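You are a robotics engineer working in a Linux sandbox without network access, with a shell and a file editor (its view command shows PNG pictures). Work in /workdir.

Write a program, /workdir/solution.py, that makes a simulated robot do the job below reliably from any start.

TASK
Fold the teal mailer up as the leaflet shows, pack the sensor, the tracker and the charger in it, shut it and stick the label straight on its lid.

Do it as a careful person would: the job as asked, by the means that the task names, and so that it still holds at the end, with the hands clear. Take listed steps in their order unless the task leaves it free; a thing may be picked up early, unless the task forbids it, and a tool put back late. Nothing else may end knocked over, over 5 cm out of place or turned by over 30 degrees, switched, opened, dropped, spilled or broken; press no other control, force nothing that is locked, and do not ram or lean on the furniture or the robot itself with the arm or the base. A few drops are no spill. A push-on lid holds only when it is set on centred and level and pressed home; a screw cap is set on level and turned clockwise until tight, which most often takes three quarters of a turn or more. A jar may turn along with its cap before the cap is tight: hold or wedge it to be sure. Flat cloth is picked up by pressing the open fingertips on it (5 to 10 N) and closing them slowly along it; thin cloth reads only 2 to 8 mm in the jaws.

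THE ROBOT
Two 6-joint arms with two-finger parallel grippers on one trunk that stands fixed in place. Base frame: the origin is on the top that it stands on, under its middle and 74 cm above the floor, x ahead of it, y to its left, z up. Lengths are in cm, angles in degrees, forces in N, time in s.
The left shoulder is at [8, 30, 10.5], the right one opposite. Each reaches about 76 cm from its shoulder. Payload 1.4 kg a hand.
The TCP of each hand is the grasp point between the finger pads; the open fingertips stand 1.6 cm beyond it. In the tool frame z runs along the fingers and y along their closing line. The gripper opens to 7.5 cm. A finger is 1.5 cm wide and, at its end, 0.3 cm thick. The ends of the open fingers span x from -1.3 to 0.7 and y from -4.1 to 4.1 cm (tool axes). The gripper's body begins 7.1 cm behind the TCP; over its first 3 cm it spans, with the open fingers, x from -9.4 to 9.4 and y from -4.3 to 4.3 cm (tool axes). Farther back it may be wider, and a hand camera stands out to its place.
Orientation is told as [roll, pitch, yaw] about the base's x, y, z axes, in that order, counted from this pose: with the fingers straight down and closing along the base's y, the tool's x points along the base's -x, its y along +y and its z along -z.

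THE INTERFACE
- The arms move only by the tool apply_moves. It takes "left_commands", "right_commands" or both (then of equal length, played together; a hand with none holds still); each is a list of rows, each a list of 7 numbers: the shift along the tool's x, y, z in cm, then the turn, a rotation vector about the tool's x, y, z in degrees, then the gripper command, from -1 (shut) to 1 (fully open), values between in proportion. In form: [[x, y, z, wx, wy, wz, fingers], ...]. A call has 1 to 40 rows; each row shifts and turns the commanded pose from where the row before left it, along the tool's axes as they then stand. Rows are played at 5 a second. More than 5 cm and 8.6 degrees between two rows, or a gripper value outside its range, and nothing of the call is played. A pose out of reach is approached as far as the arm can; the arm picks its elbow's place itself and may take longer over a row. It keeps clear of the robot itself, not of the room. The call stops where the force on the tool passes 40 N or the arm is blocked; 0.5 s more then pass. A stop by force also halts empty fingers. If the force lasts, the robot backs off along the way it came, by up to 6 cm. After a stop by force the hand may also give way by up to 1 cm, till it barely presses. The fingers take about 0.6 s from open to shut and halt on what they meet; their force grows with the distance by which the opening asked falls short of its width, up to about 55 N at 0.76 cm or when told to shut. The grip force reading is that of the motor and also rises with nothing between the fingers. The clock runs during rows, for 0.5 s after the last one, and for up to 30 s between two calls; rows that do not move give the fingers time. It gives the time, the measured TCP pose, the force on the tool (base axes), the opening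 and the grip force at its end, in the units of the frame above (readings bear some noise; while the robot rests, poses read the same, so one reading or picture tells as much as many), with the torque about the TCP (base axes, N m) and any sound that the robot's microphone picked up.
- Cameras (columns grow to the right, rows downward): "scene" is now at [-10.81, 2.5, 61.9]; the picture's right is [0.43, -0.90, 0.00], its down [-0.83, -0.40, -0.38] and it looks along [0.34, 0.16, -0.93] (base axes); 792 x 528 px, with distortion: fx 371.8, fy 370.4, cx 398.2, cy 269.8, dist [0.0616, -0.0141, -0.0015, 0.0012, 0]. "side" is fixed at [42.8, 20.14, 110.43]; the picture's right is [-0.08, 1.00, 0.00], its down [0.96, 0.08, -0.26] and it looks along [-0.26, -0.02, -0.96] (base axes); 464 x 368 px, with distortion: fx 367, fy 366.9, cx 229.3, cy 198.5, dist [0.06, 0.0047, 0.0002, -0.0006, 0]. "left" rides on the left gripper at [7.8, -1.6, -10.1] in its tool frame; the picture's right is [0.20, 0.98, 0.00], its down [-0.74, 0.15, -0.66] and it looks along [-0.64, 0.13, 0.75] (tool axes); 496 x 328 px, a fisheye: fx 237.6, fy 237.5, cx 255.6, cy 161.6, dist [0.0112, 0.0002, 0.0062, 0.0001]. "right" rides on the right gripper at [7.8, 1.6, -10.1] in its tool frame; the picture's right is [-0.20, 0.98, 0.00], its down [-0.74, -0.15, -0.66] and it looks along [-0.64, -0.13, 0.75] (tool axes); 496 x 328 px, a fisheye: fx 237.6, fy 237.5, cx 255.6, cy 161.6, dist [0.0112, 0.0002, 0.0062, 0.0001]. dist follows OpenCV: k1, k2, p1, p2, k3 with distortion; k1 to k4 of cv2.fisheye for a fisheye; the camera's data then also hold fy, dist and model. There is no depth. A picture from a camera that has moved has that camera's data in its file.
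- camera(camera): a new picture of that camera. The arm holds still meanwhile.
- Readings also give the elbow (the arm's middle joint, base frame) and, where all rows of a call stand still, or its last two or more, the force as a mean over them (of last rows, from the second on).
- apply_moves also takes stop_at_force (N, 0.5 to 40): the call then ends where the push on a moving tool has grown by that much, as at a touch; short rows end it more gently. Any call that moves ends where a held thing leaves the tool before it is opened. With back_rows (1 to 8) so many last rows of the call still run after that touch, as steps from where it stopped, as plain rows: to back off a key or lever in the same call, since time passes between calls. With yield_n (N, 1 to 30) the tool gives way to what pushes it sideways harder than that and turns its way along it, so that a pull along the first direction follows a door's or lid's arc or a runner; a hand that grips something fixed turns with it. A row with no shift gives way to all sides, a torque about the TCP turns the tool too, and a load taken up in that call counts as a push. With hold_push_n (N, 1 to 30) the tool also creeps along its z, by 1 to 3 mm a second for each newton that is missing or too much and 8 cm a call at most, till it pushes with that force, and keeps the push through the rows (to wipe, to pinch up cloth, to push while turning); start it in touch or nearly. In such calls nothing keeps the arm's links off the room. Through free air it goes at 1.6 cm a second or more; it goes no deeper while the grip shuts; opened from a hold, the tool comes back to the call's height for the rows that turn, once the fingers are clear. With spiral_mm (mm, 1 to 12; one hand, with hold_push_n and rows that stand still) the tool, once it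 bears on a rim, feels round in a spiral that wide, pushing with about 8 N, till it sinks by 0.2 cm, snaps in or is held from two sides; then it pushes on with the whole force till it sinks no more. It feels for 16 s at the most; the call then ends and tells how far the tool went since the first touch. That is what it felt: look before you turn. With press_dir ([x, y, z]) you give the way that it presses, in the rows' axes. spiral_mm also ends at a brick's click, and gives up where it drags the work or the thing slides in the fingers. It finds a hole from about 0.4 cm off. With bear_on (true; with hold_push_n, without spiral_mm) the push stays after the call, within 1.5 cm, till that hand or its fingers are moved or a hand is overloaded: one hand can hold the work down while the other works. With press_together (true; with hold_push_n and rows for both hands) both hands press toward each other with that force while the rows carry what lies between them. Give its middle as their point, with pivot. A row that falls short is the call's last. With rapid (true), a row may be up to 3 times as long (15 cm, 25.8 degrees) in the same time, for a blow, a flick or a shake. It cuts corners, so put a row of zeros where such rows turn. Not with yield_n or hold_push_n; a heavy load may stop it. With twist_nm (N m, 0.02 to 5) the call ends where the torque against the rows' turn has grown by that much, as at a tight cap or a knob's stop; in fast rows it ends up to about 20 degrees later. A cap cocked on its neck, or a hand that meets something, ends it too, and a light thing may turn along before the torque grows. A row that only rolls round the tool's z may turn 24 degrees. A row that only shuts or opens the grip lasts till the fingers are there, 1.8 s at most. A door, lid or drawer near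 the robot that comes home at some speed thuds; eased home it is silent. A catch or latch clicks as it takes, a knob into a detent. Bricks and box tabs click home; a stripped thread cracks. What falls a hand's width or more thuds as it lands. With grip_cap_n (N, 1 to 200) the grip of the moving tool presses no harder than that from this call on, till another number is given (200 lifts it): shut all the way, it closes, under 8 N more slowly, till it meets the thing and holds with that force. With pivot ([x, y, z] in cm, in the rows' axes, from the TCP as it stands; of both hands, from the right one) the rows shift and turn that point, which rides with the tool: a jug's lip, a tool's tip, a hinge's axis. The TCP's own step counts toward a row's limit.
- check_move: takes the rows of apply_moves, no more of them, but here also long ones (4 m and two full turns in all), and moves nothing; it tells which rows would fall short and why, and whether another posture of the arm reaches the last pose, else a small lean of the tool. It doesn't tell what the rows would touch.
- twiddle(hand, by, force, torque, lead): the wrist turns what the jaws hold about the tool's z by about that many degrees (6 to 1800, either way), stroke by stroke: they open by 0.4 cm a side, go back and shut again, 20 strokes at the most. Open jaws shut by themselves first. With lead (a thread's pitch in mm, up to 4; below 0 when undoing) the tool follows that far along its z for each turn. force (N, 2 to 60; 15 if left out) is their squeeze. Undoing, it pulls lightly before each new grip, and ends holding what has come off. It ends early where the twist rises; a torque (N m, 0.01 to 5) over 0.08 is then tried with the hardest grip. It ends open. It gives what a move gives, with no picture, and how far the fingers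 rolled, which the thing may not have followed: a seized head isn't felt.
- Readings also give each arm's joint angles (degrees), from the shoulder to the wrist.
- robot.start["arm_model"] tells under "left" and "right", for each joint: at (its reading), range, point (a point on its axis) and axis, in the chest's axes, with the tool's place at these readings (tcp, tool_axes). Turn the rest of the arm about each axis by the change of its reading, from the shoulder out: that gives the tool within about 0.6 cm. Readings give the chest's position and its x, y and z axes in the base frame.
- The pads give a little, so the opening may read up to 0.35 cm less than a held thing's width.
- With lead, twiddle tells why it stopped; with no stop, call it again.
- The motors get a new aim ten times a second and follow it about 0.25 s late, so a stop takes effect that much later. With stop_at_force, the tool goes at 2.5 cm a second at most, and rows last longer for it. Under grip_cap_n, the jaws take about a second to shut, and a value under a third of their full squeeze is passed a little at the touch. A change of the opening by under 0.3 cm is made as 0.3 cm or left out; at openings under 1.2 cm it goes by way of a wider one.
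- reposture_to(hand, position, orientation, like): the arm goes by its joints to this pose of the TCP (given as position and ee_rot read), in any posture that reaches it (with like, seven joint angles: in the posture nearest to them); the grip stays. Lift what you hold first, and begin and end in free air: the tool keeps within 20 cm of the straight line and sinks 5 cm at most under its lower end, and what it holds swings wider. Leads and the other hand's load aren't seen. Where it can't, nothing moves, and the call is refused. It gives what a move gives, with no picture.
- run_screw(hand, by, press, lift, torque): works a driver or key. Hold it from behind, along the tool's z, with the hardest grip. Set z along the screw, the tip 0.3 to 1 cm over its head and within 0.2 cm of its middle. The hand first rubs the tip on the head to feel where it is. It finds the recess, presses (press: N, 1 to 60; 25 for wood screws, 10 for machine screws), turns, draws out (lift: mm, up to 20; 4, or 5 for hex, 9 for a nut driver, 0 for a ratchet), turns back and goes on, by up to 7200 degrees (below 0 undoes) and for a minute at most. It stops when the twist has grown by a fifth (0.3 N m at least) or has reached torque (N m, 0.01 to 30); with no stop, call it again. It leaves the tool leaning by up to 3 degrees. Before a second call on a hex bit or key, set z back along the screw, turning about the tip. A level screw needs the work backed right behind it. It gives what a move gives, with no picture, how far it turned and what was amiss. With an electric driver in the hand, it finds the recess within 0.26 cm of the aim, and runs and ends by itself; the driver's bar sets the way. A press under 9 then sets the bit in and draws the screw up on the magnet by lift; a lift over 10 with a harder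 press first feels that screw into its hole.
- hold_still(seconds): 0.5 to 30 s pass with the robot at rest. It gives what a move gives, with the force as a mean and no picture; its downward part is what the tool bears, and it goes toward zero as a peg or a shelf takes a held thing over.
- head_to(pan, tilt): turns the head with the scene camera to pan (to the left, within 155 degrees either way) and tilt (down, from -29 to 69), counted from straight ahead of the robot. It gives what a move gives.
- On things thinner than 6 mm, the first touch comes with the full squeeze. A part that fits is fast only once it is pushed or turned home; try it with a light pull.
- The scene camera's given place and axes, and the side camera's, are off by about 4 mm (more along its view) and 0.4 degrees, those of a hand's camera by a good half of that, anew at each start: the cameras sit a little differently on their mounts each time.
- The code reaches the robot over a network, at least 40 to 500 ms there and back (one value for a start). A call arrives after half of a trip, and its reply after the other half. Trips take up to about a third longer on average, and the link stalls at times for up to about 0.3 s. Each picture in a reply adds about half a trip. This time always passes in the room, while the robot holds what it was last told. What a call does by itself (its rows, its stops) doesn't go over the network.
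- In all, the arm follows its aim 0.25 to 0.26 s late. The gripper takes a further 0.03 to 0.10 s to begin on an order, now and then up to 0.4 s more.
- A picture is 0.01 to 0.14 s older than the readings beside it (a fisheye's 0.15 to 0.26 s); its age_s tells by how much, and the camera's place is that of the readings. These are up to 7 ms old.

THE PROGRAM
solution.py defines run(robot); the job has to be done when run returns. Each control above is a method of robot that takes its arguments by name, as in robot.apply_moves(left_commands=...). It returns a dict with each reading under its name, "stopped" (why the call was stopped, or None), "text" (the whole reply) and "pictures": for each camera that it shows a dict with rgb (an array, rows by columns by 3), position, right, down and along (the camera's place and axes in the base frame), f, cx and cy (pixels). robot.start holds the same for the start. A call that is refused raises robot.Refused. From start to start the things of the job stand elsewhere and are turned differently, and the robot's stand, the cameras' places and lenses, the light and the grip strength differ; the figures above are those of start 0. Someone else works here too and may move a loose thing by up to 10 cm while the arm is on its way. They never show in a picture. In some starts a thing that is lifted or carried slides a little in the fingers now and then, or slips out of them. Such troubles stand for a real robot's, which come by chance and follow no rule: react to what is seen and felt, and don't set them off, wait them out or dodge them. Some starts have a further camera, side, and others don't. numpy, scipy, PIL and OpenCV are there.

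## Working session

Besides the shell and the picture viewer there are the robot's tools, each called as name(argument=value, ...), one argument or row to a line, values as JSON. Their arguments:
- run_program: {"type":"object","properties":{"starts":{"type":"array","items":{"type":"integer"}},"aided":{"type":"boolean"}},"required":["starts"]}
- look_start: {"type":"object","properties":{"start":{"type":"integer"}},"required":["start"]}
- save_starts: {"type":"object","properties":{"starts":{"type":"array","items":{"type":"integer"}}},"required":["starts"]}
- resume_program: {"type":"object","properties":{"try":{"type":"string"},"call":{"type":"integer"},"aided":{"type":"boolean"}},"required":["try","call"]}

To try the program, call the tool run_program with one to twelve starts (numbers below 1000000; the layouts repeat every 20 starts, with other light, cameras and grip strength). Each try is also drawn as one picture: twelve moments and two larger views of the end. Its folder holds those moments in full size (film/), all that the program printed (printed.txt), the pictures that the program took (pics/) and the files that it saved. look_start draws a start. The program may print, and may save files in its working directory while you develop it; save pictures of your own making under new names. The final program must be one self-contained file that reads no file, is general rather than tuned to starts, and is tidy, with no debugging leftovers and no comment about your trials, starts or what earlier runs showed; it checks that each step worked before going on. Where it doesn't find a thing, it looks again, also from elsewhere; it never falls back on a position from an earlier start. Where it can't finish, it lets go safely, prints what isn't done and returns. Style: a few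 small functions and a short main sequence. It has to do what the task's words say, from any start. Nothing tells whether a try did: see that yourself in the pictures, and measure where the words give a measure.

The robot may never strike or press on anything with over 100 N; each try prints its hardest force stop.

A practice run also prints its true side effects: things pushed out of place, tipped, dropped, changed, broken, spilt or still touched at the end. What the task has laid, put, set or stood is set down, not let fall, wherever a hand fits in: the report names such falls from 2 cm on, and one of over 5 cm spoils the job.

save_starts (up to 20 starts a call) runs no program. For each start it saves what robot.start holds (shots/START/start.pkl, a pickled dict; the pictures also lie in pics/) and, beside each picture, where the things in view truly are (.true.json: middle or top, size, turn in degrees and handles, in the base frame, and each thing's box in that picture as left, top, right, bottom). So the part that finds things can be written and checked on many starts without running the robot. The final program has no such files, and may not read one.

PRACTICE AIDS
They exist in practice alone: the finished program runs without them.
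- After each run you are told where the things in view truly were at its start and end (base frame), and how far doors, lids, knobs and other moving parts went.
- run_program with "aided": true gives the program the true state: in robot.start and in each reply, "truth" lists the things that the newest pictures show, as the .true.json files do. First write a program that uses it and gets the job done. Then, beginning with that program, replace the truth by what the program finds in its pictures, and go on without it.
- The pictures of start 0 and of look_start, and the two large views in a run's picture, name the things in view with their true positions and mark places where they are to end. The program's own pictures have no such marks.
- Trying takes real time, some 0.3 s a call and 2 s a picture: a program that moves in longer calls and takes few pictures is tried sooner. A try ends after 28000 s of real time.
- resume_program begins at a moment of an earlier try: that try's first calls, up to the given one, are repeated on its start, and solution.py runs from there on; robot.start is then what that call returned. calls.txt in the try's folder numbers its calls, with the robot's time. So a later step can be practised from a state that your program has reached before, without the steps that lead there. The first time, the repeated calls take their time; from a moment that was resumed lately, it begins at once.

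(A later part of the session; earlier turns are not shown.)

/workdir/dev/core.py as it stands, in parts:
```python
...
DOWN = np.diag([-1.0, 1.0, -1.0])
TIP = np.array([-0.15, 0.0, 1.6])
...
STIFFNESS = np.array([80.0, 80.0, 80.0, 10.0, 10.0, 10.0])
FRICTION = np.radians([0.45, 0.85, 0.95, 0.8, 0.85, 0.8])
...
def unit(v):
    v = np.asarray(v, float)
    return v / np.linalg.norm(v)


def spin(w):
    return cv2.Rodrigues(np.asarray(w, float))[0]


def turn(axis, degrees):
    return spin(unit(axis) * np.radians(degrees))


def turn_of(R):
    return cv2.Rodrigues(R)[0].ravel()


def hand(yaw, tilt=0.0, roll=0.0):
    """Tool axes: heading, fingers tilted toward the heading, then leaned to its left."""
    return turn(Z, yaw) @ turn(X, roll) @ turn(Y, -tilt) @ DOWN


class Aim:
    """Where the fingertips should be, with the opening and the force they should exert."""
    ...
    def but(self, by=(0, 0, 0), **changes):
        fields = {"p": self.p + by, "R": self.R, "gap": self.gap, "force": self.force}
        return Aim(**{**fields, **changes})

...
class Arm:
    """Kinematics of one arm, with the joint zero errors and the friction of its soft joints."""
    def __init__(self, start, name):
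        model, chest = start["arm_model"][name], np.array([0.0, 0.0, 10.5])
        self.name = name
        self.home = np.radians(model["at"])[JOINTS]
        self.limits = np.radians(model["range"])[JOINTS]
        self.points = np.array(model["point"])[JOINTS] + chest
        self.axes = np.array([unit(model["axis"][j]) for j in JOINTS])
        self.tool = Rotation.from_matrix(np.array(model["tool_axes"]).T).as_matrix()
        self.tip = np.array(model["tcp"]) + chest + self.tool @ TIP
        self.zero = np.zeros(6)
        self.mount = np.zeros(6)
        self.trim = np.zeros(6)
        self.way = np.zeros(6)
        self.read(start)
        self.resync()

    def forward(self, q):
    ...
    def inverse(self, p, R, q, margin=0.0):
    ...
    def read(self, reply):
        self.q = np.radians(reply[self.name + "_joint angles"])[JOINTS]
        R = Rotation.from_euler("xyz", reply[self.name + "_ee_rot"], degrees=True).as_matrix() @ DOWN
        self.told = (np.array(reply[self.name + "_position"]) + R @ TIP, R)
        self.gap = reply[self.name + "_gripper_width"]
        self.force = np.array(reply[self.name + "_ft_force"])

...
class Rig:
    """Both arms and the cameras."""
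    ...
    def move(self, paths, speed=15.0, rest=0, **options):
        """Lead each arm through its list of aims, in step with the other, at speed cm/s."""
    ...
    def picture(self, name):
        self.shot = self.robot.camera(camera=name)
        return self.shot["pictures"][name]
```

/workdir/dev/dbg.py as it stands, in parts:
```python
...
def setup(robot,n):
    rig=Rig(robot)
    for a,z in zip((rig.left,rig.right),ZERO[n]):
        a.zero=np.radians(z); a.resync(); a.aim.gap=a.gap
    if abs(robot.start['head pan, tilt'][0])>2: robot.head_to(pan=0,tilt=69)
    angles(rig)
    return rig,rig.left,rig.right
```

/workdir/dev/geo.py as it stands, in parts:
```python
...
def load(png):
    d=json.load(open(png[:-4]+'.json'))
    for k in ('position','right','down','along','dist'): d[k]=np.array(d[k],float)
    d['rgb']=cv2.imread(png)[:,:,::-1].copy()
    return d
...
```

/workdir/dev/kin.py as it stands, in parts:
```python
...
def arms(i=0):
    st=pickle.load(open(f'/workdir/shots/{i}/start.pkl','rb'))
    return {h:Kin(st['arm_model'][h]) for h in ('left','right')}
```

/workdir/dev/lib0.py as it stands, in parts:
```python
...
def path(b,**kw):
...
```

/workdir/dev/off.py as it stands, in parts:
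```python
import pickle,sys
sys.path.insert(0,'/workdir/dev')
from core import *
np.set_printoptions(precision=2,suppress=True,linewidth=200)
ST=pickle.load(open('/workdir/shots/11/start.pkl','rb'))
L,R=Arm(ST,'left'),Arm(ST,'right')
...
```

View /workdir/view/m1.png

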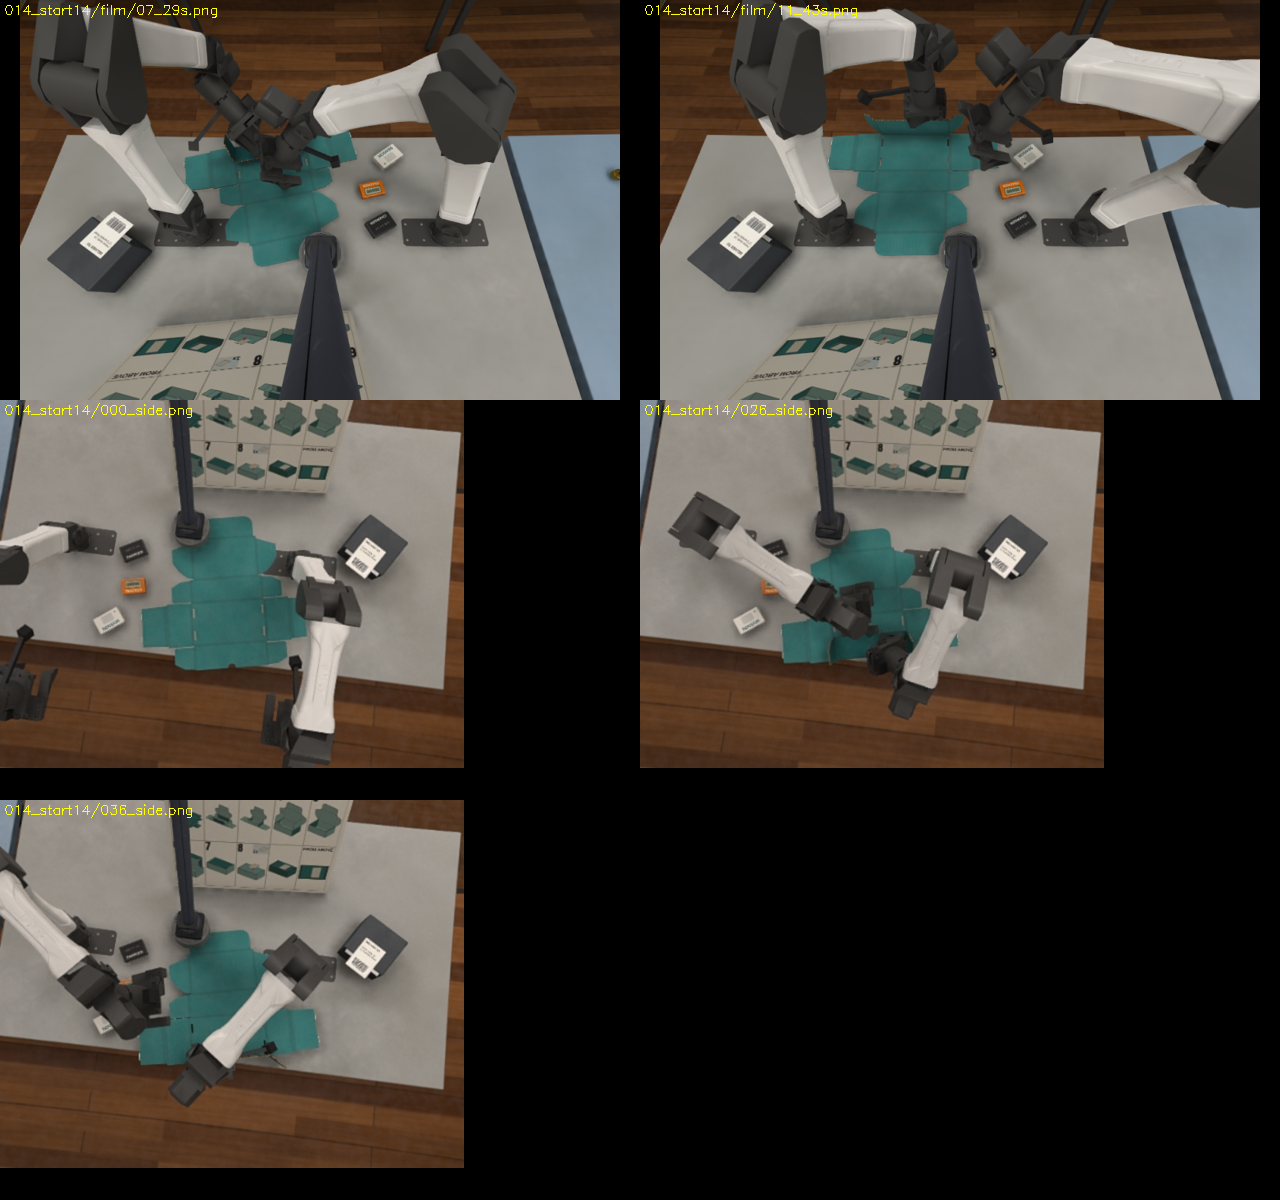

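```bash
cd /workdir; cat > dev/mock.py <<'E'
"""My own rough offline stand-in for the robot and the blank (design aid only)."""
import pickle, sys, copy, numpy as np, mujoco, cv2
from scipy.spatial import ConvexHull
from scipy.spatial.transform import Rotation as Rot
sys.path.insert(0,'/workdir/dev')
import core
from core import Arm, spin, turn, turn_of, DOWN, TIP, X, Y, Z
ST=pickle.load(open('/workdir/shots/11/start.pkl','rb')); ST.pop('pictures')
f=lambda v:' '.join(f'{x:.6g}' for x in np.ravel(v))
def rect(u0,u1,v0,v1): return [(u0,v0),(u1,v0),(u1,v1),(u0,v1)]
# name: parent, pivot(u,v), axis, polygon, crease length
PAN={'floor':(None,None,None,rect(-5.65,5.65,-9.82,9.82),0),
 'front':('floor',(5.65,0),(0,-1,0),rect(5.65,11.93,-9.48,9.48),19),
 'back':('floor',(-5.65,0),(0,1,0),rect(-11.95,-5.65,-9.48,9.48),19),
 'lid':('back',(-11.95,0),(0,1,0),rect(-23,-11.95,-8.65,8.65),17.3),
 'tuck':('lid',(-23,0),(0,1,0),[(-23,-8.3),(-23,8.3),(-26.6,8.3),(-28.1,7.6),(-28.65,6.3),(-28.65,-6.3),(-28.1,-7.6),(-26.6,-8.3)],16.6)}
for s,n in((1,'+'),(-1,'-')):
    ax=(s,0,0); m=lambda P,su=1:[(su*u,s*v) for u,v in P]
    ear=[(6.0,9.66),(11.75,9.66),(11.7,12.2),(10.25,14.6),(6.0,14.6)]
    PAN['fear'+n]=('front',(0,9.48*s),ax,m(ear),5.75); PAN['bear'+n]=('back',(0,9.48*s),ax,m(ear,-1),5.75)
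    PAN['outer'+n]=('floor',(0,9.82*s),ax,m(rect(-5.65,5.65,9.82,16.12)),11.3)
    PAN['top'+n]=('outer'+n,(0,16.12*s),ax,m(rect(-5.33,5.33,16.12,16.8)),10.6)
    PAN['inner'+n]=('top'+n,(0,16.8*s),ax,m([(-5.3,16.8),(5.3,16.8),(5.05,22.92),(-5.05,22.92)]),10.6)
    PAN['wing'+n]=('lid',(0,8.65*s),ax,m([(-12.1,8.65),(-12.4,9.6),(-13.1,11.0),(-14.6,12.6),(-16.9,14.1),(-20.4,14.1),(-22.2,8.65)]),10.1)
LONG={'front':'front wall','back':'back wall','lid':'lid','tuck':'tuck'}
class Mock:
    class Refused(Exception): pass
    def __init__(s,x=25.8,y=9.1,yaw=2,angles=None,zero=None,mu=0.5,mut=0.5,k=0.2,items=(),edge=34,seed=0):
        s.k=k; s.rng=np.random.default_rng(seed); s.arms={n:Arm(ST,n) for n in('left','right')}; s.faces={}; assets=[]; s.zero=zero or {n:np.zeros(6) for n in s.arms}
        def mesh(name,P,rgb,extra=''):
            P=np.asarray(P,float)/100; assets.append(f'<mesh name="{name}" vertex="{f(P)}"/>'); s.faces[name]=(P,rgb)
            return f'<geom name="{name}" type="mesh" mesh="{name}" {extra}/>'
        box=lambda lo,hi:np.array([[a,b,c] for a in(lo[0],hi[0]) for b in(lo[1],hi[1]) for c in(lo[2],hi[2])],float)
        def tube(a,b,r,n=8):
            a,b=np.array(a,float),np.array(b,float); d=core.unit(b-a); e=core.unit(np.cross(d,[.3,.5,.8])); g=np.cross(d,e)
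            return np.array([p+r*(np.cos(t)*e+np.sin(t)*g) for p in(a,b) for t in np.arange(n)*2*np.pi/n])
        xml='';act='';eq=''
        for i,(n,a) in enumerate(s.arms.items()):
            P=a.points; T=a.tool; tcp=a.tip-T@TIP; W=lambda Q:np.asarray(Q,float)@T.T+tcp
            c=f'contype="{2<<i}" conaffinity="{1|(4>>i)}" friction="0.6" mass="0.25"'; D=(70,70,75)
            ax=a.axes[1]
            G=[mesh(n+'_sh',tube(P[0]*[1,1,0]+[1,0,5],P[0]*[1,1,0]+[1,0,14],4.5),D,c),
               mesh(n+'_up',tube(P[1],P[2],3.6),(225,225,225),c),
               mesh(n+'_fore',tube(P[2]+[2,0,3],P[3]+[-2,0,1],3.6),(225,225,225),c)+mesh(n+'_elb',tube(P[2]-4.5*ax,P[2]+4.5*ax,4.5),D,c),
               mesh(n+'_w1',np.r_[tube(P[3]-3.3*ax,P[3]+3.3*ax,3.1)],D,c)+mesh(n+'_w2',tube(P[4]+T@[0,0,-.0]+T@[0,0,0],P[4]+T@[-4.5,0,0],3.1),D,c),
               mesh(n+'_w3',W(tube([-4.4,0,-19],[-4.4,0,-13],3.0)),D,c),
               mesh(n+'_rail',W(box((-9.4,-4.3,-7.6),(0.8,4.3,-5.6))),D,c)+mesh(n+'_mot',W(tube([-4.4,0,-13],[-4.4,0,-7.6],3.3)),D,c)
               +mesh(n+'_cam',W(box((6.5,-1.3,-12.5),(9.4,1.3,-9.7))+[0,-1.6 if i==0 else 1.6,0]),(40,40,40),c.replace('0.25','0.02'))+mesh(n+'_stalk',W(tube([-1,0,-10],[7,-1.6 if i==0 else 1.6,-11],.6)),(40,40,40),c.replace('0.25','0.01'))]
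            for sg in(1,-1):
                F=[(x,sg*y,z) for xs,t,z in(((.5,-.8),.3,1.6),((.7,-1.5),.55,.5),((.9,-9),2.3,-5.5)) for x in xs for y in(0,t)]
                G[5]+=f'<body gravcomp="1"><joint name="{n}f{sg}" type="slide" axis="{f(T[:,1]*sg)}" range="0 .0375" damping="30" armature=".3"/>'+mesh(f'{n}_finger{sg}',W(F),(55,55,55),c.replace('0.6','0.9').replace('0.25','0.03')+' condim="4"')+'</body>'
            eq+=f'<joint joint1="{n}f1" joint2="{n}f-1" solref="0.004 1"/>'
            for j in range(6):
                xml+=f'<body name="{n}{j}" gravcomp="1"><joint name="{n}j{j}" pos="{f(P[j]/100)}" axis="{f(a.axes[j])}" damping="{core.STIFFNESS[j]*.09}" armature=".02" frictionloss="{core.STIFFNESS[j]*core.FRICTION[j]}" solimpfriction="0.999 0.9999 .001" solreffriction="0.004 1"/>'+G[j]
                act+=f'<position name="{n}j{j}" joint="{n}j{j}" kp="{core.STIFFNESS[j]}"/>'
            xml+='</body>'*6
            act+=f'<position name="{n}f" joint="{n}f1" kp="28000" forcerange="-110 110"/>'
        def panel(n):
            par,piv,ax,poly,ln=PAN[n]
            j='<freejoint name="box"/>' if par is None else f'<joint name="{n}" pos="{f(np.array([*piv,0])/100)}" axis="{f(ax)}" stiffness="{k*ln/19}" damping="{.004*ln/19}" armature="2e-5" frictionloss="{.003*ln/19}"/>'
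            g=mesh(n,[(u,v,z) for u,v in poly for z in(-.15,.15)],(60,160,150) if n[:4] not in('fear','bear') else (70,170,110),f'density="150" contype="1" conaffinity="1" friction="{mu}"')
            return f'<body name="{n}">{j}{g}'+''.join(panel(c) for c in PAN if PAN[c][0]==n)+'</body>'
        xml+=panel('floor')
        for i,(px,py,pa) in enumerate(items):
            xml+=f'<body name="item{i}" pos="{px/100} {py/100} .009" euler="0 0 {np.radians(pa)}"><freejoint/>'+mesh(f'item{i}',box((-3.4,-2.2,-.9),(3.4,2.2,.9)),(230,130,40),'mass=".04" friction=".5"')+'</body>'
        s.faces['table']=(box((-20,-45,-3),(edge,70,0))/100,(190,190,185))
        xml+=f'<geom name="table" type="box" size="{(edge+20)/200} .575 .015" pos="{(edge-20)/200} .125 -.015" friction="{mut}"/>'+mesh('pole',box((-3,-3,1.5),(3,3,40)),(60,60,90),'contype="1" conaffinity="1"')
        s.m=mujoco.MjModel.from_xml_string(f'<mujoco><compiler angle="radian"/><option timestep="0.002" integrator="implicitfast" cone="elliptic" impratio="10"><flag multiccd="enable"/></option><default><geom solref="0.004 1" solimp="0.99 0.999 0.0005"/></default><asset>{"".join(assets)}</asset><worldbody>{xml}</worldbody><actuator>{act}</actuator><equality>{eq}</equality></mujoco>')
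        s.d=d=mujoco.MjData(s.m); m=s.m
        s.H=[n for n in PAN if n!='floor']; s.hq=np.array([m.joint(n).qposadr[0] for n in s.H]); s.dwell=np.zeros(len(s.H))
        d.joint('box').qpos=[x/100,y/100,.0015,np.cos(np.radians(yaw/2)),0,0,np.sin(np.radians(yaw/2))]
        for n,a in (angles or {}).items():
            for h in s.H:
                if h==n or h[:-1]==n: d.joint(h).qpos=m.qpos_spring[m.joint(h).qposadr[0]]=np.radians(a)
        s.jq={n:np.array([m.joint(f'{n}j{j}').qposadr[0] for j in range(6)]) for n in s.arms}
        s.ja={n:np.array([m.actuator(f'{n}j{j}').id for j in range(6)]) for n in s.arms}
        s.cmd={}; s.qc={}; s.grip={}
        for n,a in s.arms.items():
            d.qpos[s.jq[n]]=d.ctrl[s.ja[n]]=s.zero[n]; s.qc[n]=a.home.copy(); s.cmd[n]=a.forward(a.home)[:2]; s.grip[n]=1
            d.joint(n+'f1').qpos=d.joint(n+'f-1').qpos=d.actuator(n+'f').ctrl=.0375
        s.latched={}; s.log={}; s.frames=[]; s.every=None; s.short=0; s.calls=0; s.lo=np.zeros(len(s.H)); s.hi=s.lo.copy(); s.stops=0
        s.step(.2,{}); s.start={**s.reply(None),'arm_model':ST['arm_model'],'head pan, tilt':[0,69]}
    def angles(s): return dict(zip(s.H,np.degrees(s.d.qpos[s.hq])))
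    def pose(s):
        q=s.d.joint('box').qpos; R=Rot.from_quat(q[[4,5,6,3]]); return q[:3]*100,R.as_matrix()
    def step(s,T,goals):
        d,m=s.d,s.m; n=int(round(T/.02)); st={a:d.ctrl[s.ja[a]].copy() for a in goals}
        for i in range(n):
            for a,q in goals.items(): d.ctrl[s.ja[a]]=st[a]+(q-s.arms[a].home+s.zero[a]-st[a])*(i+1)/n
            for a in s.arms:
                c=d.actuator(a+'f'); want=(s.grip[a]+1)/2*.0375-(.004 if s.grip[a]<-.99 else 0); now=d.joint(a+'f1').qpos[0]
                c.ctrl=np.clip(np.clip(want,c.ctrl[0]-.00125,c.ctrl[0]+.00125),now-.004,now+.004)
            mujoco.mj_step(m,d,10)
            th=d.qpos[s.hq]; r=m.qpos_spring[s.hq]; s.lo=np.minimum(s.lo,th); s.hi=np.maximum(s.hi,th)
            for frac,tau in((.51,.1),(.4,5.)):
                back=np.maximum(np.radians(24),frac*np.abs(th)); r=r+np.sign(th-r)*np.maximum(np.abs(th-r)-back,0)*.02/tau
            m.qpos_spring[s.hq]=r
            F=np.zeros(6)
            for ci in range(d.ncon):
                c=d.contact[ci]; a,b=sorted((m.geom(c.geom1).name,m.geom(c.geom2).name),key=lambda n:'_' not in n)
                if '_' in a or 'pole' in (a,b):
                    mujoco.mj_contactForce(m,d,ci,F); k=(a.replace('finger-1','finger').replace('finger1','finger').replace('left_','L.').replace('right_','R.'),b.replace('left_','L.').replace('right_','R.'))
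                    if F[0]>.05: s.log[k]=max(s.log.get(k,0),F[0])
            if s.every and d.time>=s.every*len(s.frames): s.frames.append(s.snap())
    def force(s,n):
        a=s.arms[n]; q=s.d.qpos[s.jq[n]]; J=a.forward(q+a.home)[2]*np.array([[.01]]*3+[[1/15]]*3)
        return np.linalg.lstsq(J.T,-core.STIFFNESS*(s.d.ctrl[s.ja[n]]-q),rcond=1e-3)[0][:3]
    def reply(s,stop):
        r={'stopped':stop,'clock':round(s.d.time,1),'text':''}
        for n,a in s.arms.items():
            q=s.d.qpos[s.jq[n]]+a.home-s.zero[n]; p,R,_=a.forward(q)
            r[n+'_position']=p-R@TIP; r[n+'_ee_rot']=Rot.from_matrix(R@DOWN).as_euler('xyz',degrees=True); r[n+'_joint angles']=np.degrees(np.insert(q,2,0))
            r[n+'_gripper_width']=round(float(s.d.joint(n+'f1').qpos[0]*200),2); r[n+'_ft_force']=s.force(n).round(1)
        return r
    def apply_moves(s,left_commands=None,right_commands=None,stop_at_force=None,**kw):
        rows={n:r for n,r in(('left',left_commands),('right',right_commands)) if r}; stop=None; s.calls+=1; f0={n:s.force(n) for n in rows}
        for r in rows.values():
            r=np.array(r); assert len(r)<=40 and np.linalg.norm(r[:,:3],axis=1).max()<=5 and np.linalg.norm(r[:,3:6],axis=1).max()<=8.6
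        for i in range(len(next(iter(rows.values())))):
            goals={}
            for n,r in rows.items():
                a=s.arms[n]; p,R=s.cmd[n]; R2=R@spin(np.radians(r[i][3:6])); s.cmd[n]=(p-R@TIP+R@r[i][:3]+R2@TIP,R2); s.grip[n]=r[i][6]
                s.qc[n],e=a.inverse(*s.cmd[n],s.qc[n]); goals[n]=s.qc[n]
            s.step(.2,goals)
            if any(np.linalg.norm(s.force(n))>40 or (stop_at_force and np.linalg.norm(s.force(n)-f0[n])>stop_at_force) for n in rows):
                stop='force'; s.stops+=1
                for n,a in s.arms.items():
                    s.qc[n]=s.d.qpos[s.jq[n]]+a.home-s.zero[n]; s.cmd[n]=a.forward(s.qc[n])[:2]
                s.step(.04,s.qc); break
        s.step(.6,{}); return s.reply(stop)
    def hold_still(s,seconds): s.step(seconds,{}); return s.reply(None)
    def head_to(s,**k): return s.reply(None)
    def camera(s,camera): s.step(.3,{}); return {'pictures':{camera:None}}
    def snap(s): return s.d.time,s.d.xpos.copy(),s.d.xmat.copy()
    def report(s,tag=''):
        p,R=s.pose(); e=Rot.from_matrix(R).as_euler('xyz',degrees=True)
        print(f'{s.d.time:5.1f} {tag} box {p[0]:.1f} {p[1]:.1f} {p[2]:.1f} rpy {e[0]:.0f} {e[1]:.0f} {e[2]:.0f} |',*[f'{n} {a:.0f}' for n,a in s.angles().items() if abs(a)>2],'|',*[f'{a}/{b}:{v:.0f}' for (a,b),v in s.log.items()]); s.log={}
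    def draw(s,snap,az,el,centre=(27,10,6),scale=8,size=(420,340)):
        t,xpos,xmat=snap; m=s.m; img=np.full((size[1],size[0],3),255,np.uint8); zb=np.full(size[::-1],-1e9,np.float32)
        e=np.array([np.cos(np.radians(el))*np.cos(np.radians(az)),np.cos(np.radians(el))*np.sin(np.radians(az)),np.sin(np.radians(el))]); r=core.unit(np.cross(Z,e)); dn=np.cross(r,e)
        if not hasattr(s,'tri'):
            s.tri={}
            for n,(P,rgb) in s.faces.items():
                h=ConvexHull(P); eqs=np.unique(h.equations.round(5),axis=0); s.tri[n]=[(np.nonzero(np.abs(P@q[:3]+q[3])<2e-5)[0],q[:3]) for q in eqs]
        for n,(P,rgb) in s.faces.items():
            if n.endswith(('_up','_fore','_elb')) and el>60: continue
            b=m.geom(n).bodyid[0]; Rm=xmat[b].reshape(3,3); Q=(P@Rm.T+xpos[b])*100-centre
            uv=np.c_[Q@r,Q@dn]*scale+np.array(size)/2; dep=Q@e
            for idx,nr in s.tri[n]:
                nr=Rm@nr
                if nr@e<=1e-3 or len(idx)<3: continue
                poly=cv2.convexHull(uv[idx].round().astype(np.int32)); x,y,w,h=cv2.boundingRect(poly); x0,y0,x1,y1=max(x,0),max(y,0),min(x+w,size[0]),min(y+h,size[1])
                if x1<=x0 or y1<=y0: continue
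                mk=np.zeros((y1-y0,x1-x0),np.uint8); cv2.fillConvexPoly(mk,poly-[x0,y0],1)
                if n in PAN: cv2.polylines(mk,[poly-[x0,y0]],True,2)
                yy,xx=np.mgrid[y0:y1,x0:x1]; z=np.clip(dep[idx[0]]-((xx-uv[idx[0],0])*(nr@r)+(yy-uv[idx[0],1])*(nr@dn))/scale/(nr@e),dep[idx].min(),dep[idx].max())
                ok=(mk>0)&(z>zb[y0:y1,x0:x1]); zb[y0:y1,x0:x1][ok]=z[ok]; col=np.clip(np.array(rgb[::-1])*(.75+.45*nr@core.unit([.3,.5,.8])),0,255)
                img[y0:y1,x0:x1][ok]=col; img[y0:y1,x0:x1][ok&(mk==2)]=col*.5
        cv2.putText(img,f'{t:.1f}s az{az}',(4,14),0,.45,(0,0,200),1); return img
    def film(s,path,snaps,views=((0,25),(90,10)),cols=4,**k):
        ims=[s.draw(x,*v,**k) for x in snaps for v in views]
        while len(ims)%cols: ims.append(ims[0]*0)
        cv2.imwrite(path,np.vstack([np.hstack(ims[i:i+cols]) for i in range(0,len(ims),cols)]))
E
cat > dev/t1.py <<'E'
from mock import *
from core import *
import time
np.set_printoptions(precision=2,suppress=True,linewidth=200)
t0=time.time()
M=Mock(26.9,13.6,12); rig=Rig(M); L,R=rig.left,rig.right; S=[]
p,B=M.pose(); yaw=12; W=lambda u,v,z:p*[1,1,0]+B@[u,v,z]
a=Aim(W(-6,-1,.3),hand(yaw+90,35),7.5)
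rig.move({R:[a.but(by=3*Z)]}); rig.move({R:[a,a.but(force=-20*Z)]},speed=6); M.report('hold'); print(R.pose()[0]-a.p,R.force)
Hl=hand(yaw-90,45,-25); H2=hand(yaw-90,32,-32)
def arc(a,r,f=0,fr=0,H=Hl,off=0.55):
    a=np.radians(a); rad=B@[np.cos(a),0,np.sin(a)]; tan=B@[-np.sin(a),0,np.cos(a)]
    return Aim(W(5.65,3,0.3)+r*rad-off*tan,H,force=f*tan-fr*rad)
rig.move({L:[arc(0,8.5,off=-4),arc(-10,8)]}); S.append(M.snap())
rig.move({L:[arc(-10,6.4),arc(0,6.4,1,3),arc(10,6.4,3,3),arc(20,6.2,4,2),arc(30,5.8,4,1),arc(45,5.3,4),arc(60,5.2,4),arc(75,5.2,5),arc(90,5.2,5),arc(105,5.2,6,off=.4),arc(120,5.2,6,off=.4)]},speed=6,rest=1); M.report(); print(L.pose()[0]-L.aim.p,L.force); S.append(M.snap())
for a,ff in ((130,8),(138,13),(146,17),(155,20),(165,22)):
    rig.move({L:[arc(a,5.3,ff,-ff/6,H=H2,off=.3)]},speed=4,rest=1); M.report(); print(L.pose()[0]-L.aim.p,L.force)
S.append(M.snap())
rig.move({L:[arc(a,5.3,f) for a,f in((160,8),(140,4),(120,2),(105,1),(90,0),(70,0))]},speed=8); M.report(); S.append(M.snap())
print(time.time()-t0); M.film('/workdir/view/m.png',S); print(time.time()-t0)
E
cd dev; python3 t1.py
```

```text
  9.6 hold box 26.7 14.3 0.2 rpy 0 -0 12 | | R.finger/floor:21 R.finger/back:24
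[ 0.92 -0.35  0.38] [ -3.  -11.2  22.8]
 17.4  box 26.7 14.3 0.2 rpy 0 -0 13 | front 125 | R.finger/back:17 R.finger/floor:9 L.finger/front:22
[-0.23 -0.2  -0.16] [14.6  6.1  2.6]
 18.8  box 26.7 14.4 0.2 rpy 0 -0 13 | front 135 fear+ -2 fear- -2 | L.finger/front:5 R.finger/back:7 R.finger/floor:6
[-0.12 -0.23 -0.39] [-4.5  1.4 -0.9]
 19.8  box 26.6 14.4 0.2 rpy -0 -0 13 | front 147 fear+ -23 fear- -23 | L.finger/front:6 R.finger/back:10 R.finger/floor:7
[-0.43 -0.24 -0.71] [18.7  1.4  4.2]
 20.8  box 26.4 14.4 0.2 rpy 0 -0 13 | front 160 fear+ -43 fear- -43 | L.finger/front:8 R.finger/back:12 R.finger/floor:12
[-1.1  -0.14 -0.99] [17.3  1.2  5. ]
 22.0  box 26.2 14.4 0.2 rpy 0 0 13 | front 168 fear+ -55 fear- -55 | L.finger/front:51 R.finger/back:10 R.finger/floor:69 R.finger/front:47
[-1.53  0.01 -0.94] [12.5  0.7  8.9]
 23.2  box 26.2 14.4 0.2 rpy 0 -0 13 | front 179 fear+ -72 fear- -72 | L.finger/front:8 R.finger/back:6 R.finger/floor:8
[-1.38  0.09 -1.21] [ 7.1 -0.1 12.9]
 26.0  box 26.1 14.3 0.2 rpy 0 -0 13 | front 92 fear+ -36 fear- -36 | L.finger/front:9 R.finger/back:57 R.finger/floor:10
3.4150936603546143
3.5609827041625977
```

View /workdir/view/m.png

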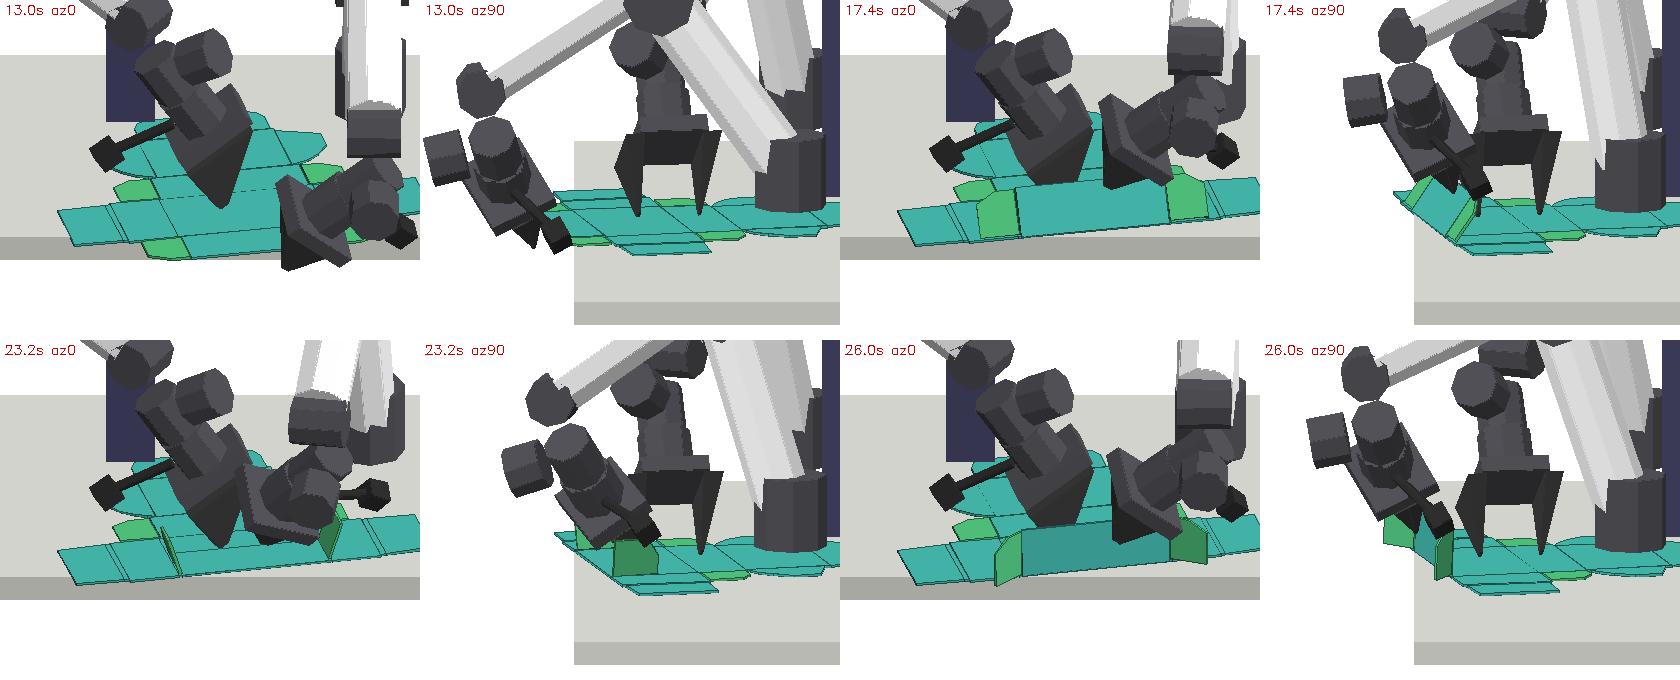

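```bash
cd /workdir
cat > dev/fold.py <<'E'
from core import *


class Frame:
    """The mailer's floor: u to its front, v to the side that is worked on (the left if side is 1), z up."""

    def __init__(self, x, y, yaw, side=1):
        self.x, self.y, self.yaw, self.side = x, y, yaw, side
        self.axes = turn(Z, yaw) * [1, side, 1]

    def on(self, side):
        return Frame(self.x, self.y, self.yaw, side)

    def at(self, p):
        return self.axes @ p + [self.x, self.y, 0]

    def aim(self, p, along, camera, gap=0.0, force=(0, 0, 0), finger=None):
        """An aim in this frame; with finger, p is the tip of the finger that lies that way."""
        z = unit(self.axes @ along)
        y = unit(np.cross(z, self.axes @ camera))
        p = self.at(p)
        if finger is not None:
            p = p - np.sign(y @ self.axes @ finger) * y * gap / 2
        return Aim(p, np.c_[np.cross(y, z), y, z], gap, self.axes @ force)


def way(heading, dip):
    """A direction by its heading and its angle below the level."""
    heading, dip = np.radians([heading, dip])
    return np.array([np.cos(heading) * np.cos(dip), np.sin(heading) * np.cos(dip), -np.sin(dip)])
E
cat > dev/mt.py <<'E'
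from mock import *
from fold import *
np.set_printoptions(precision=2,suppress=True,linewidth=200)
class T:
    def __init__(s,*a,**k):
        s.M=Mock(*a,**k); s.rig=Rig(s.M); s.S=[]
    def box(s,side=1):
        p,B=s.M.pose(); return Frame(p[0],p[1],np.degrees(np.arctan2(B[1,0],B[0,0])),side)
    def go(s,paths,tag='',snap=True,**k):
        s.rig.move(paths,**k); s.M.report(tag)
        for a in paths:
            p,R,_=a.forward(a.goal); e=np.linalg.norm(p-a.aim.p); r=np.degrees(np.linalg.norm(turn_of(R@a.aim.R.T)))
            if e>.1 or r>1: print('      IK',a.name,round(e,1),round(r),np.degrees(a.goal).round())
        if snap: s.S.append(s.M.snap())
    def film(s,pick=None,**k): s.M.film('/workdir/view/m.png',[s.S[i] for i in pick] if pick else s.S,**k)
E
cat > dev/t2.py <<'E'
from mt import *
s=int(sys.argv[1]); wall=float(sys.argv[2]); ear=float(sys.argv[3])
t=T(25,10 if s<0 else 6,-30*s,angles={'front':wall,'back':wall,'fear':ear,'bear':ear,'lid':-35}); rig=t.rig
Wk,H=(rig.left,rig.right) if s>0 else (rig.right,rig.left); b=t.box(s)
h=b.aim((0,-5,.3),way(90,62),-Y,gap=4.5)
def w(v,z,dip,gap=0,f=(0,0,0),u=1.0,lean=0):
    return b.aim((u,v,z),way(-90,dip)+[-lean,0,0],-X,gap,f,finger=-Y)
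t.go({H:[h.but(by=(5,0,11)),h.but(by=9*Z),h.but(by=2*Z)],Wk:[w(27,6,50,u=3),w(25,-2.5,38,u=3)]},'near')
t.go({H:[h,h.but(force=-15*Z)],Wk:[w(21,-2.5,38,u=3)]},'hold',speed=6)
t.go({Wk:[w(20.5,1,38,u=3),w(19,4,42,u=2),w(16.5,7,52),w(13,9,65)]},'up',speed=8)
t.go({Wk:[w(10,9,80,u=0,lean=.1),w(7.5,8.5,90,2,u=0,lean=.15)]},'push',speed=6)
t.go({Wk:[w(5.8,7.8,90,5,u=0,lean=.15),w(5,6.5,90,7.5,u=0,lean=.15)]},'over',speed=5)
t.go({Wk:[w(5,4.8,90,7.5,u=0,lean=.15),w(5.6,3.3,90,6,u=0,lean=.15)]},'down',speed=4)
t.go({Wk:[w(7,2.2,90,3.6,u=0,lean=.15),w(8.2,2,90,2,u=0,lean=.15)]},'sq',speed=3,rest=2)
t.go({Wk:[w(9.2,2,90,.6,u=0,lean=.15)]},'sq2',speed=3,rest=2)
t.film(views=((-30*s,15),),centre=(28,10+3*s,7),scale=10)
E
cd dev; python3 t2.py 1 88 85 >/tmp/a; python3 t2.py -1 88 85; cat /tmp/a
```

```text
  1.0 near box 25.0 10.0 0.2 rpy 0 -0 30 | front 88 back 86 lid -38 fear+ 85 bear+ 85 fear- 85 bear- 85 |
  6.4 hold box 19.1 4.6 0.2 rpy 0 -0 43 | front 92 back 91 lid -36 fear+ 85 bear+ 85 fear- 85 bear- 85 | L.finger/front:16 pole/tuck:1 L.finger/table:16
  9.4 up box 18.2 5.3 0.2 rpy -0 -0 49 | front 90 back 92 lid -35 fear+ 85 bear+ 85 fear- 87 bear- 88 outer- 51 top- 17 inner- 15 | L.finger/table:17 pole/tuck:3 L.finger/front:2 R.finger/inner-:2
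 10.3 push box 18.2 5.3 0.2 rpy -0 -0 49 | front 90 back 92 lid -35 fear+ 85 bear+ 85 fear- 87 bear- 88 outer- 54 top- 17 inner- 15 | L.finger/table:17 pole/tuck:1 L.finger/front:1 R.finger/inner-:2
 11.1 over box 18.0 5.7 0.2 rpy -0 -0 51 | front 91 back 92 lid -35 fear+ 85 bear+ 85 fear- 88 bear- 89 outer- 59 top- 17 inner- 15 | L.finger/table:1 pole/tuck:1 L.finger/front:1 R.finger/inner-:2
 13.0 down box 17.6 6.0 0.2 rpy 0 0 54 | front 92 back 92 lid -35 fear+ 85 bear+ 85 fear- 89 bear- 89 outer- 64 top- 63 inner- 46 | pole/tuck:1 L.finger/front:1 R.finger/inner-:3 L.finger/table:0
 15.4 sq box 17.4 6.0 0.2 rpy 0 0 55 | front 91 back 92 lid -33 fear+ 85 bear+ 85 fear- 86 bear- 87 outer- 33 top- 71 inner- 54 | pole/tuck:4 R.finger/inner-:22 L.finger/front:5 pole/wing+:1 L.finger/table:2
 17.8 sq2 box 17.3 6.0 0.2 rpy 0 0 55 | front 90 back 92 lid -33 fear+ 85 bear+ 85 fear- 89 bear- 89 outer- 12 top- 88 inner- 76 | pole/tuck:5 L.finger/front:1 R.finger/inner-:7 pole/wing+:1
  1.0 near box 25.0 6.0 0.2 rpy 0 -0 -30 | front 88 back 86 lid -38 fear+ 85 bear+ 85 fear- 85 bear- 85 |
  8.0 hold box 21.1 9.7 0.2 rpy 0 0 -42 | front 92 back 85 lid -38 fear+ 85 bear+ 85 fear- 85 bear- 85 outer- 3 top- 7 inner- 6 | R.finger/front:20 L.finger/inner+:16 pole/inner-:13
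      IK left 0.0 1 [ -4.  56.  72.  86.  49. -47.]
 11.0 up box 19.2 10.1 0.2 rpy 0 0 -33 | front 90 back 88 lid -36 fear+ 85 bear+ 85 fear- 85 bear- 85 | pole/inner-:9 L.finger/inner+:10 R.finger/front:19 R.finger/table:30 L.up/tuck:1
 12.7 push box 19.9 9.4 1.7 rpy 9 -0 -38 | front 92 back 91 lid -51 fear+ 85 bear+ 85 fear- 85 bear- 85 outer- 9 wing- 25 | R.finger/table:25 L.up/tuck:227 R.finger/front:20 pole/wing-:195
 14.5 over box 19.3 9.3 0.8 rpy 4 0 -35 | front 92 back 91 lid -54 tuck 31 fear+ 84 bear+ 85 fear- 85 bear- 85 outer- 4 wing- 20 | pole/wing-:25 L.up/tuck:18 R.finger/front:5 L.finger/front:11 L.finger/fear+:9
 16.1 down box 18.9 9.3 0.2 rpy -0 0 -33 | front 92 back 91 lid -48 tuck 37 fear+ 83 bear+ 85 fear- 85 bear- 85 wing- 13 | pole/wing-:33 L.up/tuck:26 L.finger/front:18 L.finger/fear+:22
 17.7 sq box 18.9 9.3 0.2 rpy -0 0 -33 | front 92 back 91 lid -49 tuck 36 fear+ 83 bear+ 85 fear- 85 bear- 85 wing- 12 | pole/wing-:28 L.up/tuck:22 L.finger/front:8 L.finger/fear+:32
 18.9 sq2 box 18.9 9.3 0.2 rpy -0 0 -33 | front 92 back 92 lid -49 tuck 34 fear+ 83 bear+ 85 fear- 85 bear- 85 wing- 12 | pole/wing-:10 L.up/tuck:12 L.finger/front:1 L.finger/fear+:32
```

View /workdir/view/m.png

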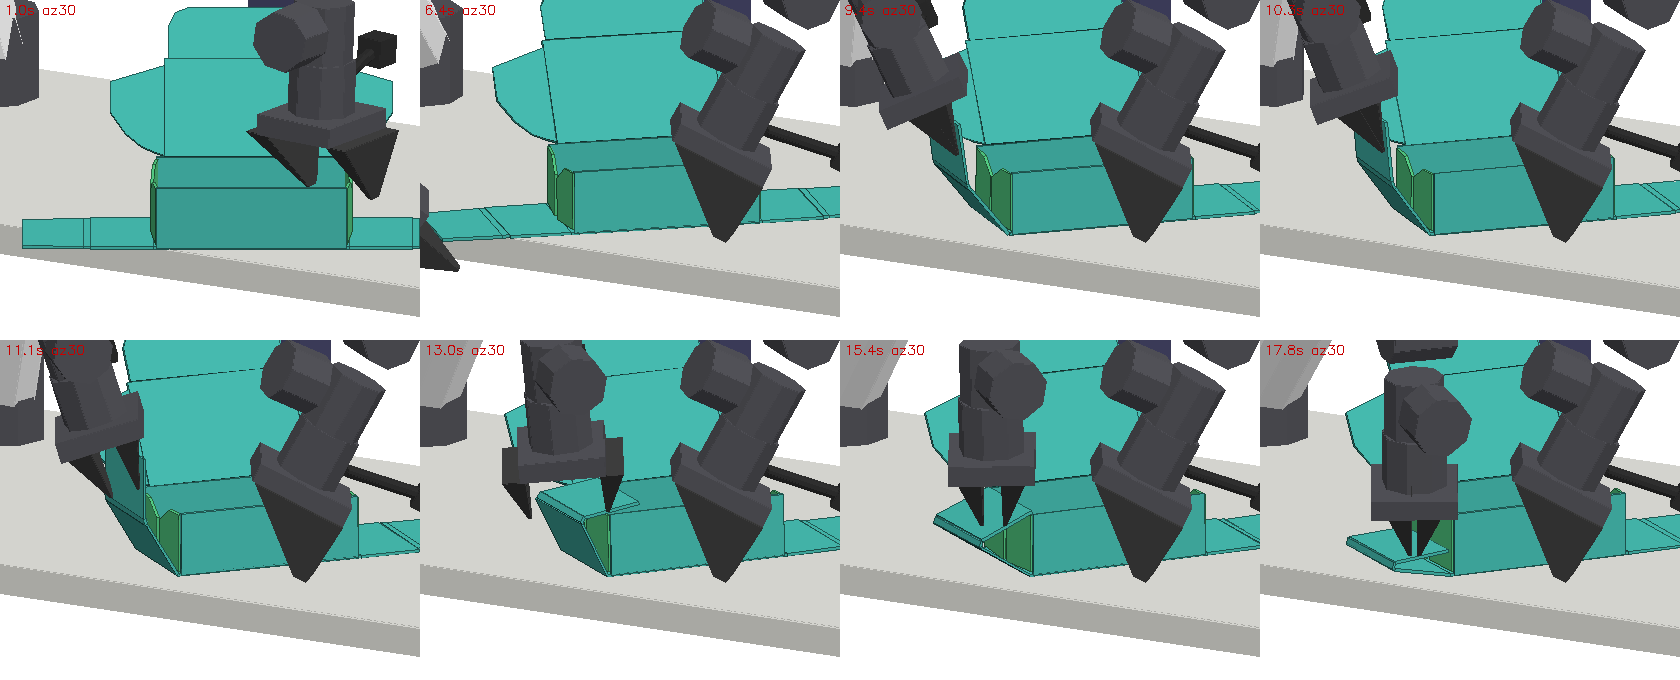

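```bash
cd /workdir/dev; python3 - <<'E'
s=open('mock.py').read()
s=s.replace("return np.linalg.lstsq(J.T,-core.STIFFNESS*(s.d.ctrl[s.ja[n]]-q),rcond=1e-3)[0][:3]","return np.linalg.lstsq(J.T,s.load[n],rcond=1e-3)[0][:3]")
s=s.replace("            th=d.qpos[s.hq];","            for a in s.arms: s.load[a]+=.25*(d.qfrc_constraint[s.jq[a]]-s.load[a])\n            th=d.qpos[s.hq];")
s=s.replace("s.latched={};","s.load={n:np.zeros(6) for n in s.arms}; s.latched={};")
s=s.replace("stop='force'; s.stops+=1","stop='force'; s.stops+=1; print('      STOP',i,[s.force(n).round() for n in rows])")
open('mock.py','w').write(s)
E
python3 t2.py 1 88 85 >/tmp/a; python3 t2.py -1 88 85; cat /tmp/a
```

```text
  4.0 near box 25.0 10.0 0.2 rpy -0 -0 30 | front 88 back 86 lid -38 fear+ 85 bear+ 85 fear- 85 bear- 85 |
  5.8 hold box 25.0 10.0 0.2 rpy -0 -0 30 | front 88 back 86 lid -38 fear+ 85 bear+ 85 fear- 85 bear- 85 | L.finger/floor:10 R.finger/inner-:1
  8.8 up box 25.0 10.0 0.2 rpy -0 0 30 | front 88 back 86 lid -38 fear+ 85 bear+ 85 fear- 86 bear- 85 outer- 59 top- 18 inner- 15 | L.finger/floor:11 R.finger/inner-:2
 10.4 push box 25.0 10.0 0.2 rpy -0 -0 30 | front 88 back 85 lid -38 fear+ 85 bear+ 85 fear- 88 bear- 88 outer- 77 top- 52 inner- 23 | L.finger/floor:10 R.finger/inner-:4
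      IK right 0.1 6 [51. 42. 53. 86. 87. 21.]
 11.6 over box 25.0 10.0 0.2 rpy -0 0 30 | front 88 back 85 lid -38 fear+ 85 bear+ 85 fear- 89 bear- 88 outer- 80 top- 60 inner- 43 | L.finger/floor:11 R.finger/inner-:2
      IK right 0.0 3 [51. 45. 53. 86. 87. 21.]
 13.2 down box 24.9 10.0 0.2 rpy -0 0 30 | front 89 back 88 lid -37 fear+ 85 bear+ 85 fear- 89 bear- 89 outer- 85 top- 60 inner- 72 | L.finger/floor:11 R.finger/inner-:5
 14.8 sq box 24.9 10.0 0.2 rpy -0 0 30 | front 86 back 87 lid -37 fear+ 85 bear+ 85 fear- 90 bear- 89 outer- 89 top- 78 inner- 85 | L.finger/floor:13 R.finger/inner-:3 R.finger/front:13 R.finger/outer-:4
 16.0 sq2 box 25.0 10.0 0.2 rpy -0 -0 30 | front 87 back 88 lid -38 fear+ 85 bear+ 85 fear- 89 bear- 90 outer- 90 top- 90 inner- 89 | L.finger/floor:13 R.finger/inner-:41 R.finger/outer-:32 R.finger/front:19
  4.4 near box 25.0 6.0 0.2 rpy 0 -0 -30 | front 88 back 86 lid -38 fear+ 85 bear+ 85 fear- 85 bear- 85 |
      IK left 0.1 6 [ -9.  56.  68.  86.  51. -48.]
  6.2 hold box 25.0 6.0 0.2 rpy 0 -0 -30 | front 88 back 86 lid -38 fear+ 85 bear+ 85 fear- 85 bear- 85 | R.finger/floor:9 L.finger/inner+:3
      IK left 0.0 1 [ -4.  56.  72.  86.  49. -47.]
  9.2 up box 25.0 6.0 0.2 rpy 0 0 -30 | front 88 back 86 lid -38 fear+ 86 bear+ 85 outer+ 59 top+ 18 inner+ 15 fear- 85 bear- 85 | L.finger/inner+:3 R.finger/floor:9
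 10.8 push box 25.0 6.0 0.2 rpy 0 0 -30 | front 88 back 85 lid -38 fear+ 89 bear+ 88 outer+ 81 top+ 50 inner+ 22 fear- 85 bear- 85 | L.finger/inner+:4 R.finger/floor:8
 12.0 over box 25.0 6.0 0.2 rpy 0 0 -30 | front 88 back 86 lid -38 fear+ 89 bear+ 89 outer+ 85 top+ 60 inner+ 41 fear- 85 bear- 85 | L.finger/inner+:1 R.finger/floor:9
 13.6 down box 24.9 6.0 0.2 rpy 0 0 -30 | front 88 back 88 lid -37 fear+ 89 bear+ 89 outer+ 86 top+ 65 inner+ 70 fear- 85 bear- 85 | L.finger/inner+:3 R.finger/floor:9
 15.2 sq box 25.0 6.0 0.2 rpy -0 0 -30 | front 86 back 87 lid -37 fear+ 93 bear+ 91 outer+ 90 top+ 74 inner+ 89 fear- 85 bear- 85 | L.finger/inner+:3 R.finger/floor:12 L.finger/front:18 L.finger/outer+:7
 16.4 sq2 box 25.0 6.0 0.2 rpy -0 0 -30 | front 86 back 87 lid -38 fear+ 90 bear+ 89 outer+ 90 top+ 81 inner+ 99 fear- 85 bear- 85 | L.finger/outer+:32 L.finger/front:34 R.finger/floor:11 L.finger/inner+:48
```

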